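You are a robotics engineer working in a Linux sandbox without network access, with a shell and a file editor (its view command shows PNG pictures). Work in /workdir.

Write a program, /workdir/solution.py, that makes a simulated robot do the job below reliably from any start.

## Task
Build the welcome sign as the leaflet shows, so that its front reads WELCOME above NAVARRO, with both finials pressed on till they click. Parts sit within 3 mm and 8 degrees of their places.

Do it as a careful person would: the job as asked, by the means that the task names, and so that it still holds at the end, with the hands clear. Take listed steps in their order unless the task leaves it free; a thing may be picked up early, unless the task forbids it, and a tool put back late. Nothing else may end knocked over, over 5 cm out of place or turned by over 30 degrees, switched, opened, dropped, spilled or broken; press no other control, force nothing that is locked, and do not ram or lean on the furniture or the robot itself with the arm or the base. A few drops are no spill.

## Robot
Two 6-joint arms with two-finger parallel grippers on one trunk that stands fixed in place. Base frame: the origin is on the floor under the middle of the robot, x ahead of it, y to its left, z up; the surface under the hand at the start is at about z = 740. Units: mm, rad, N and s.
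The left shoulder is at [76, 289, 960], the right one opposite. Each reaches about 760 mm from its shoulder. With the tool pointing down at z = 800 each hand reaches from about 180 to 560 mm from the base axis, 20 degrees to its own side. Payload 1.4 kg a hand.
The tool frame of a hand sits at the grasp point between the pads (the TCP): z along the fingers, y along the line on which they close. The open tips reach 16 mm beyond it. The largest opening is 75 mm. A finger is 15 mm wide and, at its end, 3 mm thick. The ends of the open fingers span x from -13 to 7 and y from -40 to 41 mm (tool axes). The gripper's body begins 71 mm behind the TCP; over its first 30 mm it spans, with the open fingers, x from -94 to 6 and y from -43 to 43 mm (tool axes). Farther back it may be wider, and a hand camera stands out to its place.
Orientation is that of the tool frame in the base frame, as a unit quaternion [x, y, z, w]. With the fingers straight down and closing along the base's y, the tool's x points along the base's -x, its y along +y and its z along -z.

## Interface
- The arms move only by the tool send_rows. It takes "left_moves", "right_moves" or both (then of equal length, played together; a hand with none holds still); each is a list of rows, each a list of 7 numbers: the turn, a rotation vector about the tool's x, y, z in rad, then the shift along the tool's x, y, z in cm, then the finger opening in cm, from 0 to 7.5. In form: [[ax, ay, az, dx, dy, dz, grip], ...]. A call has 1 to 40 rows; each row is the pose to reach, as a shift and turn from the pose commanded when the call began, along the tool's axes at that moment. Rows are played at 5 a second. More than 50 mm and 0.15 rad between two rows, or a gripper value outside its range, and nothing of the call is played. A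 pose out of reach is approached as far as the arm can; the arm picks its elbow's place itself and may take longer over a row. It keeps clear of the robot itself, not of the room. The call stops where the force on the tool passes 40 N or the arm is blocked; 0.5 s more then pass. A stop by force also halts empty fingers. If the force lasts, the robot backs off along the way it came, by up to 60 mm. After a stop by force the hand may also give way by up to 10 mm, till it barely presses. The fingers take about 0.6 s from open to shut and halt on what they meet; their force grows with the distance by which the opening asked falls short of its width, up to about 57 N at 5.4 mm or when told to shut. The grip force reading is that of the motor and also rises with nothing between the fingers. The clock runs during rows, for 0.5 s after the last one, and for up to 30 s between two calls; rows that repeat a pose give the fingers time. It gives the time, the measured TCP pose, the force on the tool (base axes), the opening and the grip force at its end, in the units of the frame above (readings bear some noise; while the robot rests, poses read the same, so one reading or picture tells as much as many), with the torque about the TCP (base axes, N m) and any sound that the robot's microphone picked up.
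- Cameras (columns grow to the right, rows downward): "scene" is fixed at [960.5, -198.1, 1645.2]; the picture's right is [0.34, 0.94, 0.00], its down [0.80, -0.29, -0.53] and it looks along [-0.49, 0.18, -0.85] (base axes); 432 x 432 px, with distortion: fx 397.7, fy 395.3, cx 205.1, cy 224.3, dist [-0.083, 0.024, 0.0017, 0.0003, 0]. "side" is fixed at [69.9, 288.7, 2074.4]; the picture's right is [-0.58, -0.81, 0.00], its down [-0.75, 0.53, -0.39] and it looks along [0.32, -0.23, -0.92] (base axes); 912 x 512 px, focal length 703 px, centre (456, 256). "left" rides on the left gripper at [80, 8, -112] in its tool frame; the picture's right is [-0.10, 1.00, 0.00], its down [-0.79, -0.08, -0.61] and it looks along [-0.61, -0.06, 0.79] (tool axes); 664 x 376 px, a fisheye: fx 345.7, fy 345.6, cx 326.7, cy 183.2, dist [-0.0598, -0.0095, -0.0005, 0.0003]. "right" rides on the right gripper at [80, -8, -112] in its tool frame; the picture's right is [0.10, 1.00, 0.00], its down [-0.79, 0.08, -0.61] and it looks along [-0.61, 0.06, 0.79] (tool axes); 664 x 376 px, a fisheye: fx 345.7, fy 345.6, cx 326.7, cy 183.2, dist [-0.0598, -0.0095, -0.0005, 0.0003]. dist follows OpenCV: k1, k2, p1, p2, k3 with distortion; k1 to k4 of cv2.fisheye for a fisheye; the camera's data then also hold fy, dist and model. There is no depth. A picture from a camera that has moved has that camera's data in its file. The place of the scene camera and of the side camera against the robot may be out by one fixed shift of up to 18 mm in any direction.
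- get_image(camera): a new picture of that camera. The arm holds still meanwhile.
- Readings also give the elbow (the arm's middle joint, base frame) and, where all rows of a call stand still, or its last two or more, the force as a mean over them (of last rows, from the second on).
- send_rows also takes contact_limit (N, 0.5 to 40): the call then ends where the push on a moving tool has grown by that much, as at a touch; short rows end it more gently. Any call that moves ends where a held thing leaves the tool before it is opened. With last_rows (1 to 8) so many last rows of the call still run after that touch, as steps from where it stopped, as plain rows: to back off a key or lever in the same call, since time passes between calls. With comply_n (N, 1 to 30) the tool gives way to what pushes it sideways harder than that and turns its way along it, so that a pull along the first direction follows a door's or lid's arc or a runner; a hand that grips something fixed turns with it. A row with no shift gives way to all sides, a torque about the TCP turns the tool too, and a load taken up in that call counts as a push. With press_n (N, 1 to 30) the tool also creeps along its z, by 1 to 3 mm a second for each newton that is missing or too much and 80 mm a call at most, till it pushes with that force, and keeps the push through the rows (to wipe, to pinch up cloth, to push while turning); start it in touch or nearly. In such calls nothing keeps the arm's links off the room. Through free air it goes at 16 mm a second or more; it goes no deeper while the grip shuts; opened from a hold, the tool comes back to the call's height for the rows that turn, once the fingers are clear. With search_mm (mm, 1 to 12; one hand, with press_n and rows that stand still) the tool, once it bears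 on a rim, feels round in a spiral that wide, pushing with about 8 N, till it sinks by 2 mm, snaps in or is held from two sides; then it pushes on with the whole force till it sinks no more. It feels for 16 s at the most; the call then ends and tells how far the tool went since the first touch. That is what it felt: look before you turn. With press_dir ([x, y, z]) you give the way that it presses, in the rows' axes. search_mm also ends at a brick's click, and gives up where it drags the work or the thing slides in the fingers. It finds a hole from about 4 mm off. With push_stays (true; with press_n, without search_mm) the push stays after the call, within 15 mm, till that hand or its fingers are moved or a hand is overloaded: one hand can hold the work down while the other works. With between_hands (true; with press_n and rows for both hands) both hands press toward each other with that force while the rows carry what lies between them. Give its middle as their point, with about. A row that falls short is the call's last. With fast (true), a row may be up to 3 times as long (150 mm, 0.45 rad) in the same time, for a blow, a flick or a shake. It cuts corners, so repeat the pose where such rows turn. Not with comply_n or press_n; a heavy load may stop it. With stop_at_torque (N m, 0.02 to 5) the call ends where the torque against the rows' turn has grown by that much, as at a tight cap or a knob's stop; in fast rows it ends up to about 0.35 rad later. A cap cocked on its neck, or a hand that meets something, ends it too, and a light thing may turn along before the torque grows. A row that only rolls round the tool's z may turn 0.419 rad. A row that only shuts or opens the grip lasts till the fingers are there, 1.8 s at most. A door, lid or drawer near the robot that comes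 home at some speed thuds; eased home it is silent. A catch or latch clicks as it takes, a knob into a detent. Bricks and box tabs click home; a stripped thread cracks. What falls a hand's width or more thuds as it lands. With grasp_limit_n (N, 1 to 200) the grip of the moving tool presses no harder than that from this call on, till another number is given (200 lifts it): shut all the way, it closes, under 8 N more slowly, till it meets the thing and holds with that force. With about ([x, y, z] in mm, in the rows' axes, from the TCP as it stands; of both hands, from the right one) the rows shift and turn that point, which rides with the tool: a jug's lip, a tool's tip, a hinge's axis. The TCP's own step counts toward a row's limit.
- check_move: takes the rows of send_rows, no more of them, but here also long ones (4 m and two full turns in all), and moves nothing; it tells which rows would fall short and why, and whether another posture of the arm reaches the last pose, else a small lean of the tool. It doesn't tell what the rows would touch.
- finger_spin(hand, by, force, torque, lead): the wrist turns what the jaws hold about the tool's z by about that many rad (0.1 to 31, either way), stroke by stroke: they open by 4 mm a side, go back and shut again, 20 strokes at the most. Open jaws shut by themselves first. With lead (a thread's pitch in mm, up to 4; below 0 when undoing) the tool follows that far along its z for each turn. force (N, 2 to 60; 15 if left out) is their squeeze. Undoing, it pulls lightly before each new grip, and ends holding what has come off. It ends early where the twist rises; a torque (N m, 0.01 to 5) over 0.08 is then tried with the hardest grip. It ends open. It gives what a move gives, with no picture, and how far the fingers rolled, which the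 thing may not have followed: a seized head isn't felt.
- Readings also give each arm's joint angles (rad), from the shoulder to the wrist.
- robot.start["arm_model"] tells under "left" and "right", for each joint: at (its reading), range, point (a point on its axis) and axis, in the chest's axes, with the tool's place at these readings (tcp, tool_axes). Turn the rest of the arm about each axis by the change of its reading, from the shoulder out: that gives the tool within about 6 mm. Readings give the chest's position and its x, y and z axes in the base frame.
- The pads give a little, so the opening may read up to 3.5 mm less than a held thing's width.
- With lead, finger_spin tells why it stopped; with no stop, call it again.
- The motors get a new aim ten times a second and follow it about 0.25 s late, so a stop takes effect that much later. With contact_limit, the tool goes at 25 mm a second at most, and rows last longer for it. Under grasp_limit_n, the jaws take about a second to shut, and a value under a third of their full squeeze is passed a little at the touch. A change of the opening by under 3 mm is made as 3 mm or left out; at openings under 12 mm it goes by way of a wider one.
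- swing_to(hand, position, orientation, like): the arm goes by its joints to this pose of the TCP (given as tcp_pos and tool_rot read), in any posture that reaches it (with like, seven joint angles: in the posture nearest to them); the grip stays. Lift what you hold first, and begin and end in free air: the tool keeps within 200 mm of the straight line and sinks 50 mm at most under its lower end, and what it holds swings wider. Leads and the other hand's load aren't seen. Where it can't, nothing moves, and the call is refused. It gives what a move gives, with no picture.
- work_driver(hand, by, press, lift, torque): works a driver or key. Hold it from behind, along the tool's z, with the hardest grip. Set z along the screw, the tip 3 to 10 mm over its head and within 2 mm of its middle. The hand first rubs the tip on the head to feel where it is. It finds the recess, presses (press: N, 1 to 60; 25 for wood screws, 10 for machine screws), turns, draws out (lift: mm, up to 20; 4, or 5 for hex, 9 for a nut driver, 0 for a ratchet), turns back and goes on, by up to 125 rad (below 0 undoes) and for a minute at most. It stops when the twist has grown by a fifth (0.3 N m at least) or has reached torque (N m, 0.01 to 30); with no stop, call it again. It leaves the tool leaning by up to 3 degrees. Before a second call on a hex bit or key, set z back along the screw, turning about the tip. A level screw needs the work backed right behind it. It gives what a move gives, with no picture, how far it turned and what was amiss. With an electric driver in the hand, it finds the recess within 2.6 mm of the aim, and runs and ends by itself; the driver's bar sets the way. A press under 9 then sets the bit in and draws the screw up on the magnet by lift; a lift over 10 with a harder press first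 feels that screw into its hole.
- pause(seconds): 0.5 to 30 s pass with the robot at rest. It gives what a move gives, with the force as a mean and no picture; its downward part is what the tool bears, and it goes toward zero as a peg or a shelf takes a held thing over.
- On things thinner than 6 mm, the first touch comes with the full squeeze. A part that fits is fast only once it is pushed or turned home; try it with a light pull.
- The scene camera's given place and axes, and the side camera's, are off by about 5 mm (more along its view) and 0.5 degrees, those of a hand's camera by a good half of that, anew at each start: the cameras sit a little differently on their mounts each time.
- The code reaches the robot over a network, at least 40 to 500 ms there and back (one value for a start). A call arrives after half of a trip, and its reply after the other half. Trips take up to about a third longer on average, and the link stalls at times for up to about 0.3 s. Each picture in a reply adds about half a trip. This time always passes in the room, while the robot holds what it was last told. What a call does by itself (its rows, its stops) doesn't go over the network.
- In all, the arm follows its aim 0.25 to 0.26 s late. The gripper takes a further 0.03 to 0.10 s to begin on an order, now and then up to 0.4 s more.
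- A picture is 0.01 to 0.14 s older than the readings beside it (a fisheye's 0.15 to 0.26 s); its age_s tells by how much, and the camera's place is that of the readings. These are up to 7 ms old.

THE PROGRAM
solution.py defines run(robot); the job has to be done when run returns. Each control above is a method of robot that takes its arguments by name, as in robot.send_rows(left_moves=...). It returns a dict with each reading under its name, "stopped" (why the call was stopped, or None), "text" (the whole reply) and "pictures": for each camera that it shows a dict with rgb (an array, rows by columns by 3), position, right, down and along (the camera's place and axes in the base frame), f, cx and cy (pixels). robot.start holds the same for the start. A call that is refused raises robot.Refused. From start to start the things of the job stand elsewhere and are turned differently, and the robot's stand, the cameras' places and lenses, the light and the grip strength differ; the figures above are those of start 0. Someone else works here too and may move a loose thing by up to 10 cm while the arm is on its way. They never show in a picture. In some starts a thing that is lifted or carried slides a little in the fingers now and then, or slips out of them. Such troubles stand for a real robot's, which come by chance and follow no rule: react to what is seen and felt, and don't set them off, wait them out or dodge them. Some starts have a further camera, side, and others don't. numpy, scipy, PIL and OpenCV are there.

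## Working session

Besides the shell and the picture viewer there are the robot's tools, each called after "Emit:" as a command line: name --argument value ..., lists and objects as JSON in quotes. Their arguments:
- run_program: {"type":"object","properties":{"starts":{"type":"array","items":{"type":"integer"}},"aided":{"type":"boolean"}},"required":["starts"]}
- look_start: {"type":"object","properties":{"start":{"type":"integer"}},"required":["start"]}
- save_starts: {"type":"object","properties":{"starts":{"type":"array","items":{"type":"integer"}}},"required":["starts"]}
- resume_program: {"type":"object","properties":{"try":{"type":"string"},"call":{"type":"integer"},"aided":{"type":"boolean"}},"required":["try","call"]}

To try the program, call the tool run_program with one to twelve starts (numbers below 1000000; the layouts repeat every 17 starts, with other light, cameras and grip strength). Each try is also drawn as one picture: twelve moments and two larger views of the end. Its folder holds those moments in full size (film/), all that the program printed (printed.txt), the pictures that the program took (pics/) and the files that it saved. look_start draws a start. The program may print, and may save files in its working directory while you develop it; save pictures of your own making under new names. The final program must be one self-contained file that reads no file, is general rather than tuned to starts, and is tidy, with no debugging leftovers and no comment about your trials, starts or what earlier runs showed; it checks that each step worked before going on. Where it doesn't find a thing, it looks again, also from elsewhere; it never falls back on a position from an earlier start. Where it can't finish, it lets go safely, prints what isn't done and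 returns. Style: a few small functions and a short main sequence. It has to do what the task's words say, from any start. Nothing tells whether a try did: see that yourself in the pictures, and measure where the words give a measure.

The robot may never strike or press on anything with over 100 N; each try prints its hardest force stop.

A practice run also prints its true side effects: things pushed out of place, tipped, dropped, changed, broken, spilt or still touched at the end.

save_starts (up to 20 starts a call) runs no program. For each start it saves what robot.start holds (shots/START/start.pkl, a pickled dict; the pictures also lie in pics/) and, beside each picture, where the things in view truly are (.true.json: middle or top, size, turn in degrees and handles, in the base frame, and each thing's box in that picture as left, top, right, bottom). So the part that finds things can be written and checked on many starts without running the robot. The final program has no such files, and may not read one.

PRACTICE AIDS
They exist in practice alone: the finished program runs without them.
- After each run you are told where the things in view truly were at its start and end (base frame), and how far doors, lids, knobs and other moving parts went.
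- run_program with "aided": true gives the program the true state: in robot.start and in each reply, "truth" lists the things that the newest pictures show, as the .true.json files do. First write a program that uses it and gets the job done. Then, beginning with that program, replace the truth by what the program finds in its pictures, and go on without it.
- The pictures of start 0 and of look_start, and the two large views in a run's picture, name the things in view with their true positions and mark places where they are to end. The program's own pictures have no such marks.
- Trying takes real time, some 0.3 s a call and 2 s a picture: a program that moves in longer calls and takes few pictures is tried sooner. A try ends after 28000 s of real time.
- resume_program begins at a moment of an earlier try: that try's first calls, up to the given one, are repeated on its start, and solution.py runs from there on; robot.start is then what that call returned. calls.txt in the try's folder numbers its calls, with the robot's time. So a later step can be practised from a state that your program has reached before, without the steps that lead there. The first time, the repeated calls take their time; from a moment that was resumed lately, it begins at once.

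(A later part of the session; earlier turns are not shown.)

Emit:
run_program --starts '[142,150,151,152,153,154,155,156,157]'

```text
start 142: the program ran to its end; ended at 1383 s after 552 calls; force stops 0; side effects: none; picture: runs/057_start142/film.png
truly, at the start (base frame, mm): sign base middle [534.0, 100.0, 753.0], turned -80.0 degrees; sign post middle [706.0, 401.0, 808.0], turned -65.0 degrees; sign post middle [735.0, 338.0, 808.0], turned -65.0 degrees; letter rail middle [369.0, 12.0, 751.0], turned -95.0 degrees; letter block middle [606.0, -282.0, 763.0], turned -58.0 degrees; letter block middle [598.0, 350.0, 763.0], turned -59.0 degrees; letter block middle [476.0, -289.0, 763.0], turned -82.0 degrees; letter block middle [301.0, 385.0, 763.0], turned -101.0 degrees; letter block middle [482.0, -133.0, 763.0], turned -80.0 degrees; letter block middle [539.0, 326.0, 763.0], turned -53.0 degrees; letter block middle [565.0, -184.0, 763.0], turned -102.0 degrees; letter block middle [601.0, 458.0, 763.0], turned -124.0 degrees; letter block middle [432.0, -264.0, 763.0], turned -96.0 degrees; letter block middle [444.0, 486.0, 763.0], turned -63.0 degrees; letter block middle [510.0, 385.0, 763.0], turned -105.0 degrees; letter block middle [566.0, -116.0, 763.0], turned -120.0 degrees
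truly, at the end (base frame, mm): sign base middle [449.0, 80.0, 753.0], turned -89.0 degrees; sign post middle [480.0, 231.0, 808.0], turned -179.0 degrees; sign post middle [485.0, -69.0, 808.0], turned -179.0 degrees; letter rail middle [483.0, 81.0, 843.0], turned -89.0 degrees; letter block middle [481.0, 195.0, 865.0], turned -89.0 degrees; letter block middle [482.0, 157.0, 865.0], turned -91.0 degrees; letter block middle [482.0, 119.0, 865.0], turned -89.0 degrees; letter block middle [483.0, 81.0, 865.0], turned -89.0 degrees; letter block middle [417.0, -34.0, 777.0], turned -89.0 degrees; letter block middle [484.0, 6.0, 865.0], turned -89.0 degrees; letter block middle [484.0, -33.0, 865.0], turned -89.0 degrees; letter block middle [414.0, 194.0, 777.0], turned -89.0 degrees; letter block middle [415.0, 80.0, 777.0], turned -91.0 degrees; letter block middle [415.0, 118.0, 777.0], turned -90.0 degrees; letter block middle [414.0, 156.0, 777.0], turned -89.0 degrees; letter block middle [416.0, 4.0, 777.0], turned -89.0 degrees
The sign is built.

start 150: the program ran to its end; ended at 1611 s after 612 calls; force stops 0; side effects: none; picture: runs/057_start150/film.png
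truly, at the start (base frame, mm): sign base middle [615.0, 53.0, 753.0], turned -79.0 degrees; sign post middle [643.0, 364.0, 808.0], turned -89.0 degrees; sign post middle [645.0, 294.0, 808.0], turned -89.0 degrees; letter rail middle [427.0, -16.0, 751.0], turned -77.0 degrees; letter block middle [537.0, -304.0, 763.0], turned -78.0 degrees; letter block middle [455.0, 323.0, 763.0], turned -84.0 degrees; letter block middle [527.0, -253.0, 763.0], turned -98.0 degrees; letter block middle [545.0, 391.0, 763.0], turned -61.0 degrees; letter block middle [612.0, -168.0, 763.0], turned -99.0 degrees; letter block middle [477.0, 249.0, 763.0], turned -92.0 degrees; letter block middle [404.0, -230.0, 763.0], turned -69.0 degrees; letter block middle [553.0, 463.0, 763.0], turned -122.0 degrees; letter block middle [532.0, -159.0, 763.0], turned -96.0 degrees; letter block middle [376.0, 410.0, 763.0], turned -125.0 degrees; letter block middle [559.0, 310.0, 763.0], turned -55.0 degrees; letter block middle [456.0, -262.0, 763.0], turned -100.0 degrees
truly, at the end (base frame, mm): sign base middle [451.0, 38.0, 753.0], turned -89.0 degrees; sign post middle [483.0, 189.0, 808.0], turned -179.0 degrees; sign post middle [487.0, -111.0, 808.0], turned -179.0 degrees; letter rail middle [485.0, 39.0, 843.0], turned -89.0 degrees; letter block middle [484.0, 153.0, 865.0], turned -90.0 degrees; letter block middle [484.0, 115.0, 865.0], turned -90.0 degrees; letter block middle [484.0, 77.0, 865.0], turned -89.0 degrees; letter block middle [484.0, 39.0, 865.0], turned -89.0 degrees; letter block middle [418.0, -77.0, 777.0], turned -88.0 degrees; letter block middle [486.0, -36.0, 865.0], turned -90.0 degrees; letter block middle [486.0, -75.0, 865.0], turned -89.0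 degrees; letter block middle [416.0, 152.0, 777.0], turned -91.0 degrees; letter block middle [417.0, 38.0, 777.0], turned -91.0 degrees; letter block middle [417.0, 76.0, 777.0], turned -89.0 degrees; letter block middle [416.0, 114.0, 777.0], turned -90.0 degrees; letter block middle [418.0, -38.0, 777.0], turned -89.0 degrees
The sign is built.

start 151: the program ran to its end; ended at 1338 s after 498 calls; force stops 0; side effects: none; picture: runs/057_start151/film.png
truly, at the start (base frame, mm): sign base middle [524.0, -51.0, 753.0], turned -70.0 degrees; sign post middle [629.0, 274.0, 808.0], turned -96.0 degrees; sign post middle [622.0, 205.0, 808.0], turned -96.0 degrees; letter rail middle [315.0, -64.0, 751.0], turned -79.0 degrees; letter block middle [346.0, -342.0, 763.0], turned -127.0 degrees; letter block middle [343.0, 250.0, 763.0], turned -84.0 degrees; letter block middle [289.0, -330.0, 763.0], turned -99.0 degrees; letter block middle [322.0, 179.0, 763.0], turned -85.0 degrees; letter block middle [507.0, -265.0, 763.0], turned -72.0 degrees; letter block middle [473.0, 168.0, 763.0], turned -62.0 degrees; letter block middle [514.0, -373.0, 763.0], turned -75.0 degrees; letter block middle [437.0, 380.0, 763.0], turned -84.0 degrees; letter block middle [416.0, -334.0, 763.0], turned -119.0 degrees; letter block middle [405.0, 250.0, 763.0], turned -121.0 degrees; letter block middle [517.0, 216.0, 763.0], turned -66.0 degrees; letter block middle [380.0, -269.0, 763.0], turned -69.0 degrees
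truly, at the end (base frame, mm): sign base middle [438.0, -51.0, 753.0], turned -89.0 degrees; sign post middle [470.0, 99.0, 808.0], turned -89.0 degrees; sign post middle [473.0, -201.0, 808.0], turned 90.0 degrees; letter rail middle [472.0, -51.0, 843.0], turned -89.0 degrees; letter block middle [471.0, 63.0, 865.0], turned -89.0 degrees; letter block middle [471.0, 25.0, 865.0], turned -90.0 degrees; letter block middle [472.0, -12.0, 865.0], turned -90.0 degrees; letter block middle [472.0, -50.0, 865.0], turned -89.0 degrees; letter block middle [405.0, -165.0, 777.0], turned -89.0 degrees; letter block middle [473.0, -126.0, 865.0], turned -90.0 degrees; letter block middle [473.0, -165.0, 865.0], turned -89.0 degrees; letter block middle [403.0, 63.0, 777.0], turned -91.0 degrees; letter block middle [404.0, -52.0, 777.0], turned -91.0 degrees; letter block middle [404.0, -13.0, 777.0], turned -90.0 degrees; letter block middle [403.0, 25.0, 777.0], turned -90.0 degrees; letter block middle [405.0, -127.0, 777.0], turned -91.0 degrees
The sign is built.

start 152: the program ran to its end; ended at 1342 s after 543 calls; force stops 0; side effects: none; picture: runs/057_start152/film.png
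truly, at the start (base frame, mm): sign base middle [575.0, -18.0, 753.0], turned -85.0 degrees; sign post middle [642.0, 349.0, 808.0], turned -76.0 degrees; sign post middle [659.0, 281.0, 808.0], turned -76.0 degrees; letter rail middle [399.0, -40.0, 751.0], turned -107.0 degrees; letter block middle [621.0, -358.0, 763.0], turned -79.0 degrees; letter block middle [573.0, 377.0, 763.0], turned -84.0 degrees; letter block middle [399.0, -314.0, 763.0], turned -114.0 degrees; letter block middle [401.0, 197.0, 763.0], turned -67.0 degrees; letter block middle [559.0, -255.0, 763.0], turned -91.0 degrees; letter block middle [492.0, 203.0, 763.0], turned -100.0 degrees; letter block middle [375.0, -262.0, 763.0], turned -110.0 degrees; letter block middle [517.0, 360.0, 763.0], turned -62.0 degrees; letter block middle [486.0, -363.0, 763.0], turned -92.0 degrees; letter block middle [399.0, 265.0, 763.0], turned -127.0 degrees; letter block middle [565.0, 317.0, 763.0], turned -104.0 degrees; letter block middle [564.0, -306.0, 763.0], turned -101.0 degrees
truly, at the end (base frame, mm): sign base middle [445.0, -5.0, 753.0], turned -89.0 degrees; sign post middle [477.0, 146.0, 808.0], turned -179.0 degrees; sign post middle [481.0, -154.0, 808.0], turned -179.0 degrees; letter rail middle [479.0, -4.0, 843.0], turned -89.0 degrees; letter block middle [477.0, 110.0, 865.0], turned -89.0 degrees; letter block middle [478.0, 72.0, 865.0], turned -89.0 degrees; letter block middle [478.0, 34.0, 865.0], turned -90.0 degrees; letter block middle [478.0, -4.0, 865.0], turned -89.0 degrees; letter block middle [412.0, -119.0, 777.0], turned -89.0 degrees; letter block middle [480.0, -79.0, 865.0], turned -90.0 degrees; letter block middle [480.0, -118.0, 865.0], turned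 -89.0 degrees; letter block middle [410.0, 109.0, 777.0], turned -91.0 degrees; letter block middle [411.0, -5.0, 777.0], turned -91.0 degrees; letter block middle [411.0, 33.0, 777.0], turned -89.0 degrees; letter block middle [410.0, 71.0, 777.0], turned -91.0 degrees; letter block middle [412.0, -81.0, 777.0], turned -89.0 degrees
The sign is built.

start 153: the program ran to its end; ended at 1290 s after 513 calls; force stops 0; side effects: none; picture: runs/057_start153/film.png
truly, at the start (base frame, mm): sign base middle [576.0, 4.0, 753.0], turned -97.0 degrees; sign post middle [619.0, 319.0, 808.0], turned -104.0 degrees; sign post middle [602.0, 251.0, 808.0], turned -104.0 degrees; letter rail middle [365.0, -38.0, 751.0], turned -82.0 degrees; letter block middle [603.0, -322.0, 763.0], turned -83.0 degrees; letter block middle [514.0, 339.0, 763.0], turned -91.0 degrees; letter block middle [373.0, -401.0, 763.0], turned -73.0 degrees; letter block middle [320.0, 264.0, 763.0], turned -58.0 degrees; letter block middle [454.0, -175.0, 763.0], turned -63.0 degrees; letter block middle [503.0, 218.0, 763.0], turned -69.0 degrees; letter block middle [463.0, -269.0, 763.0], turned -80.0 degrees; letter block middle [464.0, 428.0, 763.0], turned -89.0 degrees; letter block middle [513.0, -247.0, 763.0], turned -61.0 degrees; letter block middle [375.0, 314.0, 763.0], turned -112.0 degrees; letter block middle [495.0, 284.0, 763.0], turned -103.0 degrees; letter block middle [583.0, -238.0, 763.0], turned -108.0 degrees
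truly, at the end (base frame, mm): sign base middle [454.0, 1.0, 753.0], turned -79.0 degrees; sign post middle [460.0, 154.0, 808.0], turned -79.0 degrees; sign post middle [515.0, -141.0, 808.0], turned -169.0 degrees; letter rail middle [487.0, 7.0, 843.0], turned -79.0 degrees; letter block middle [466.0, 119.0, 865.0], turned -80.0 degrees; letter block middle [473.0, 82.0, 865.0], turned -79.0 degrees; letter block middle [480.0, 45.0, 865.0], turned -80.0 degrees; letter block middle [487.0, 7.0, 865.0], turned -79.0 degrees; letter block middle [442.0, -117.0, 777.0], turned -79.0 degrees; letter block middle [502.0, -67.0, 865.0], turned -79.0 degrees; letter block middle [509.0, -105.0, 865.0], turned -79.0 degrees; letter block middle [400.0, 107.0, 777.0], turned -81.0 degrees; letter block middle [421.0, -5.0, 777.0], turned -81.0 degrees; letter block middle [414.0, 32.0, 777.0], turned -79.0 degrees; letter block middle [406.0, 69.0, 777.0], turned -80.0 degrees; letter block middle [435.0, -80.0, 777.0], turned -81.0 degrees
The sign is built.

start 154: the program ran to its end; ended at 1499 s after 672 calls; force stops 0; side effects: none; picture: runs/057_start154/film.png
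truly, at the start (base frame, mm): sign base middle [529.0, 46.0, 753.0], turned -99.0 degrees; sign post middle [614.0, 416.0, 808.0], turned -90.0 degrees; sign post middle [614.0, 346.0, 808.0], turned -90.0 degrees; letter rail middle [382.0, 47.0, 751.0], turned -90.0 degrees; letter block middle [566.0, -339.0, 763.0], turned -112.0 degrees; letter block middle [530.0, 390.0, 763.0], turned -101.0 degrees; letter block middle [377.0, -264.0, 763.0], turned -71.0 degrees; letter block middle [405.0, 404.0, 763.0], turned -80.0 degrees; letter block middle [650.0, -85.0, 763.0], turned -64.0 degrees; letter block middle [618.0, 266.0, 763.0], turned -115.0 degrees; letter block middle [479.0, -226.0, 763.0], turned -105.0 degrees; letter block middle [484.0, 355.0, 763.0], turned -59.0 degrees; letter block middle [459.0, -300.0, 763.0], turned -62.0 degrees; letter block middle [320.0, 376.0, 763.0], turned -97.0 degrees; letter block middle [508.0, 272.0, 763.0], turned -93.0 degrees; letter block middle [649.0, -222.0, 763.0], turned -134.0 degrees
truly, at the end (base frame, mm): sign base middle [448.0, 13.0, 753.0], turned -87.0 degrees; sign post middle [475.0, 164.0, 808.0], turned -87.0 degrees; sign post middle [488.0, -135.0, 808.0], turned -177.0 degrees; letter rail middle [481.0, 15.0, 843.0], turned -87.0 degrees; letter block middle [476.0, 128.0, 865.0], turned -87.0 degrees; letter block middle [478.0, 90.0, 865.0], turned -88.0 degrees; letter block middle [479.0, 53.0, 865.0], turned -87.0 degrees; letter block middle [481.0, 15.0, 865.0], turned -88.0 degrees; letter block middle [419.0, -102.0, 777.0], turned -88.0 degrees; letter block middle [484.0, -61.0, 865.0], turned -87.0 degrees; letter block middle [486.0, -99.0, 865.0], turned -87.0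 degrees; letter block middle [409.0, 126.0, 777.0], turned -87.0 degrees; letter block middle [410.0, 88.0, 777.0], turned -88.0 degrees; letter block middle [412.0, 50.0, 777.0], turned -88.0 degrees; letter block middle [414.0, 12.0, 777.0], turned -89.0 degrees; letter block middle [417.0, -64.0, 777.0], turned -88.0 degrees
The sign is built.

start 155: the program ran to its end; ended at 1354 s after 534 calls; force stops 0; side effects: none; picture: runs/057_start155/film.png
truly, at the start (base frame, mm): sign base middle [505.0, 11.0, 753.0], turned -94.0 degrees; sign post middle [674.0, 288.0, 808.0], turned -66.0 degrees; sign post middle [703.0, 224.0, 808.0], turned -66.0 degrees; letter rail middle [375.0, 4.0, 751.0], turned -98.0 degrees; letter block middle [560.0, -369.0, 763.0], turned -114.0 degrees; letter block middle [505.0, 347.0, 763.0], turned -71.0 degrees; letter block middle [446.0, -428.0, 763.0], turned -63.0 degrees; letter block middle [402.0, 257.0, 763.0], turned -87.0 degrees; letter block middle [616.0, -173.0, 763.0], turned -83.0 degrees; letter block middle [485.0, 234.0, 763.0], turned -107.0 degrees; letter block middle [442.0, -274.0, 763.0], turned -107.0 degrees; letter block middle [578.0, 342.0, 763.0], turned -123.0 degrees; letter block middle [538.0, -226.0, 763.0], turned -61.0 degrees; letter block middle [324.0, 246.0, 763.0], turned -118.0 degrees; letter block middle [521.0, 292.0, 763.0], turned -61.0 degrees; letter block middle [444.0, -220.0, 763.0], turned -118.0 degrees
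truly, at the end (base frame, mm): sign base middle [447.0, 4.0, 753.0], turned -89.0 degrees; sign post middle [478.0, 154.0, 808.0], turned -89.0 degrees; sign post middle [483.0, -146.0, 808.0], turned -179.0 degrees; letter rail middle [480.0, 4.0, 843.0], turned -89.0 degrees; letter block middle [477.0, 118.0, 865.0], turned -89.0 degrees; letter block middle [479.0, 81.0, 865.0], turned -89.0 degrees; letter block middle [480.0, 43.0, 865.0], turned -90.0 degrees; letter block middle [480.0, 5.0, 865.0], turned -89.0 degrees; letter block middle [414.0, -111.0, 777.0], turned -89.0 degrees; letter block middle [482.0, -71.0, 865.0], turned -89.0 degrees; letter block middle [482.0, -110.0, 865.0], turned -89.0 degrees; letter block middle [411.0, 117.0, 777.0], turned -90.0 degrees; letter block middle [413.0, 3.0, 777.0], turned -91.0 degrees; letter block middle [412.0, 41.0, 777.0], turned -90.0 degrees; letter block middle [411.0, 79.0, 777.0], turned -91.0 degrees; letter block middle [414.0, -73.0, 777.0], turned -91.0 degrees
The sign is built.

start 156: the program ran to its end; ended at 1342 s after 509 calls; force stops 0; side effects: none; picture: runs/057_start156/film.png
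truly, at the start (base frame, mm): sign base middle [518.0, -51.0, 753.0], turned -94.0 degrees; sign post middle [567.0, 251.0, 808.0], turned -97.0 degrees; sign post middle [558.0, 182.0, 808.0], turned -97.0 degrees; letter rail middle [337.0, -97.0, 751.0], turned -102.0 degrees; letter block middle [583.0, -372.0, 763.0], turned -100.0 degrees; letter block middle [434.0, 279.0, 763.0], turned -109.0 degrees; letter block middle [330.0, -460.0, 763.0], turned -110.0 degrees; letter block middle [275.0, 141.0, 763.0], turned -55.0 degrees; letter block middle [428.0, -291.0, 763.0], turned -78.0 degrees; letter block middle [437.0, 197.0, 763.0], turned -86.0 degrees; letter block middle [258.0, -282.0, 763.0], turned -74.0 degrees; letter block middle [374.0, 379.0, 763.0], turned -117.0 degrees; letter block middle [398.0, -348.0, 763.0], turned -90.0 degrees; letter block middle [297.0, 307.0, 763.0], turned -105.0 degrees; letter block middle [485.0, 236.0, 763.0], turned -66.0 degrees; letter block middle [526.0, -309.0, 763.0], turned -122.0 degrees
truly, at the end (base frame, mm): sign base middle [451.0, -41.0, 753.0], turned -90.0 degrees; sign post middle [483.0, 109.0, 808.0], turned -90.0 degrees; sign post middle [485.0, -191.0, 808.0], turned -180.0 degrees; letter rail middle [484.0, -40.0, 843.0], turned -90.0 degrees; letter block middle [483.0, 74.0, 865.0], turned -90.0 degrees; letter block middle [483.0, 36.0, 865.0], turned -90.0 degrees; letter block middle [484.0, -2.0, 865.0], turned -90.0 degrees; letter block middle [484.0, -40.0, 865.0], turned -90.0 degrees; letter block middle [417.0, -155.0, 777.0], turned -89.0 degrees; letter block middle [485.0, -116.0, 865.0], turned -90.0 degrees; letter block middle [484.0, -155.0, 865.0],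 turned -89.0 degrees; letter block middle [416.0, 73.0, 777.0], turned -91.0 degrees; letter block middle [416.0, -41.0, 777.0], turned -90.0 degrees; letter block middle [417.0, -3.0, 777.0], turned -90.0 degrees; letter block middle [417.0, 35.0, 777.0], turned -90.0 degrees; letter block middle [417.0, -117.0, 777.0], turned -90.0 degrees
The sign is built.

start 157: the program ran to its end; ended at 1466 s after 600 calls; force stops 0; side effects: none; picture: runs/057_start157/film.png
truly, at the start (base frame, mm): sign base middle [425.0, -18.0, 753.0], turned -93.0 degrees; sign post middle [585.0, 338.0, 808.0], turned -86.0 degrees; sign post middle [590.0, 268.0, 808.0], turned -86.0 degrees; letter rail middle [297.0, -21.0, 751.0], turned -94.0 degrees; letter block middle [304.0, -343.0, 763.0], turned -89.0 degrees; letter block middle [485.0, 238.0, 763.0], turned -127.0 degrees; letter block middle [225.0, -257.0, 763.0], turned -74.0 degrees; letter block middle [380.0, 276.0, 763.0], turned -86.0 degrees; letter block middle [557.0, -255.0, 763.0], turned -88.0 degrees; letter block middle [440.0, 224.0, 763.0], turned -78.0 degrees; letter block middle [430.0, -245.0, 763.0], turned -109.0 degrees; letter block middle [426.0, 348.0, 763.0], turned -118.0 degrees; letter block middle [479.0, -278.0, 763.0], turned -80.0 degrees; letter block middle [271.0, 289.0, 763.0], turned -83.0 degrees; letter block middle [554.0, 184.0, 763.0], turned -67.0 degrees; letter block middle [445.0, -329.0, 763.0], turned -94.0 degrees
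truly, at the end (base frame, mm): sign base middle [422.0, -19.0, 753.0], turned -92.0 degrees; sign post middle [461.0, 130.0, 808.0], turned -92.0 degrees; sign post middle [450.0, -170.0, 808.0], turned 178.0 degrees; letter rail middle [455.0, -19.0, 843.0], turned -92.0 degrees; letter block middle [459.0, 94.0, 865.0], turned -92.0 degrees; letter block middle [458.0, 57.0, 865.0], turned -92.0 degrees; letter block middle [457.0, 19.0, 865.0], turned -92.0 degrees; letter block middle [455.0, -19.0, 865.0], turned -92.0 degrees; letter block middle [384.0, -132.0, 777.0], turned -92.0 degrees; letter block middle [453.0, -95.0, 865.0], turned -93.0 degrees; letter block middle [451.0, -133.0, 865.0], turned -92.0 degrees; letter block middle [392.0, 97.0, 777.0], turned -94.0 degrees; letter block middle [388.0, -17.0, 777.0], turned -94.0 degrees; letter block middle [389.0, 21.0, 777.0], turned -93.0 degrees; letter block middle [391.0, 59.0, 777.0], turned -94.0 degrees; letter block middle [385.0, -93.0, 777.0], turned -92.0 degrees
The sign is built.
```

```bash
cd /workdir; cmp solution.py tmp/final_057.py && echo same; ls; ls dev; cat dev/ends2.py; cat dev/q.py
```

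```text
same
__pycache__
dev
pics
runs
shots
solution.py
src
start0
tmp
__pycache__
build.sh
c0.py
cal.py
dbg.py
drop.py
e0.py
ed.py
ends.py
ends2.py
far.py
final.py
final_solution.py
full.py
fuzz.py
fz1.py
g1.py
g2.py
g3.py
harness.py
k0.py
mont.py
old_sign.py
p.py
phantom.py
q.py
raw.py
real17.py
sign.py
t1.py
t10.py
t11.py
t12.py
t13.py
t14.py
t15.py
t16.py
t17.py
t18.py
t19.py
t2.py
t20.py
t21.py
t22.py
t23.py
t24.py
t25.py
t26.py
t27.py
t3.py
t30.py
t31.py
t32.py
t33.py
t34.py
t35.py
t36.py
t37.py
t38.py
t39.py
t4.py
t40.py
t41.py
t42.py
t43.py
t44.py
t45.py
t46.py
t47.py
t48.py
t48b.py
t49.py
t5.py
t50.py
t51.py
t52.py
t53.py
t54.py
t55.py
t56.py
t57.py
t58.py
t59.py
t6.py
t60.py
t61.py
t62.py
t63.py
t64.py
t65.py
t66.py
t7.py
t70.py
t71.py
t72.py
t73.py
t74.py
t75.py
t76.py
t8.py
t80.py
t81.py
t82.py
t83.py
t9.py
t90.py
t91.py
t92.py
t93.py
t94.py
t95.py
t96.py
t97.py
t98.py
t99.py
unused.py
v.py
vz.py
z1.py
z2.py
"last two inspection views of each start of a run, and the calls at which the arms were parked"
from harness import *
runs=sorted((d.split('/')[-1] for d in glob.glob(f'/workdir/runs/{sys.argv[1]}_start*')),key=lambda r:int(r[9:]))
ims=[]
for r in runs:
    fs=sorted(glob.glob(f'/workdir/runs/{r}/pics/*_left.png')+glob.glob(f'/workdir/runs/{r}/pics/*_right.png'),key=lambda f:int(f.split('/')[-1].split('_')[0]))
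    a,b=(cv2.imread(f)[::-1,::-1,::-1] for f in fs[-2:])
    ims.append(np.ascontiguousarray(np.vstack([b[180:340,90:580],a[130:350,90:580]])))
    sw=[l.split()[0] for l in open(f'/workdir/runs/{r}/calls.txt') if 'swing_to' in l]
    print(r,'parked at',sw[2:-2])
mont(ims,3,'/workdir/tmp/a.png',[r[4:] for r in runs])
"python3 q.py run:call[:before[:after]] ... : raw pictures around a call of a self-contained run"
import cv2,numpy as np,glob,sys,os
ims=[]
for a in sys.argv[1:]:
    run,call,*k=a.split(':'); k=[int(x) for x in k]; before,after=(k+[2,1][len(k):])
    calls=[int(l.split()[0]) for l in open(f'/workdir/runs/{run}/calls.txt') if 'get_image' in l]
    fs=sorted((f for f in glob.glob(f'/workdir/runs/{run}/pics/*.png') if not os.path.basename(f).startswith('000')),key=lambda f:int(os.path.basename(f).split('_')[0]))
    assert len(fs)==len(calls)
    i=np.searchsorted(calls,int(call))
    for c,f in list(zip(calls,fs))[i-before:i+after]:
        im=cv2.imread(f)[::-1,::-1].copy(); cv2.putText(im,f'{run[9:]}/{c}',(10,25),0,.8,(0,255,255),2); ims.append(cv2.resize(im,None,fx=.72,fy=.72,interpolation=cv2.INTER_AREA))
ims+=[ims[0]*0]*(-len(ims)%3)
cv2.imwrite('/workdir/tmp/a.png',np.vstack([np.hstack(ims[i:i+3]) for i in range(0,len(ims),3)]))
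```

```bash
cd /workdir/dev; python3 ends2.py 057
```

```text
057_start142 parked at []
057_start150 parked at []
057_start151 parked at []
057_start152 parked at []
057_start153 parked at []
057_start154 parked at ['149', '151', '172', '174', '181', '183', '464', '466']
057_start155 parked at []
057_start156 parked at []
057_start157 parked at ['175', '177', '216', '218']
```

View /workdir/tmp/a.png

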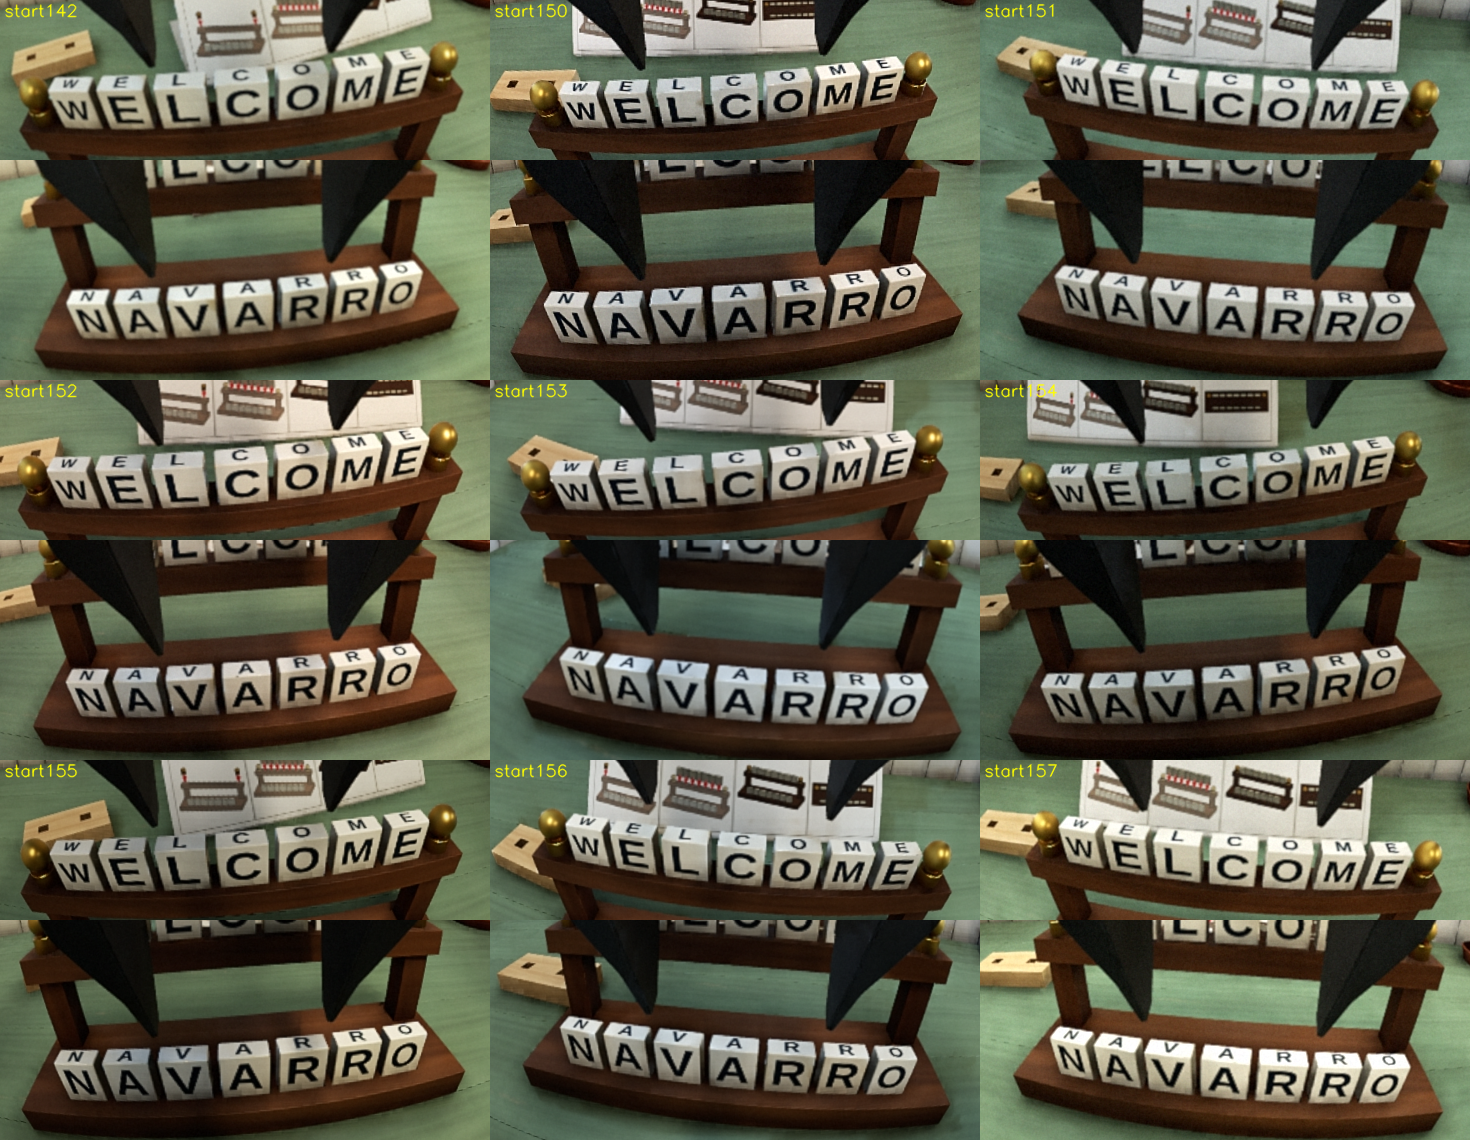

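```bash
cd /workdir/dev; python3 q.py 057_start154:149:2:1 057_start154:172:2:1 057_start154:464:2:1 057_start157:175:2:1 057_start157:216:2:1; cat ../runs/057_start154/printed.txt; ls ../runs/057_start154; sed -n 140,152p ../runs/057_start154/calls.txt | cut -c1-220
```

```text
The sign is built.
calls.txt
film
film.png
pics
printed.txt
solution.py
140 245.0 s get_image
141 248.4 s send_rows
142 251.4 s send_rows
143 254.2 s send_rows
144 256.9 s send_rows
145 258.7 s send_rows
146 260.7 s send_rows
147 262.7 s send_rows
148 267.0 s send_rows
149 267.8 s swing_to
150 268.8 s send_rows
151 269.6 s swing_to
152 273.3 s send_rows
```

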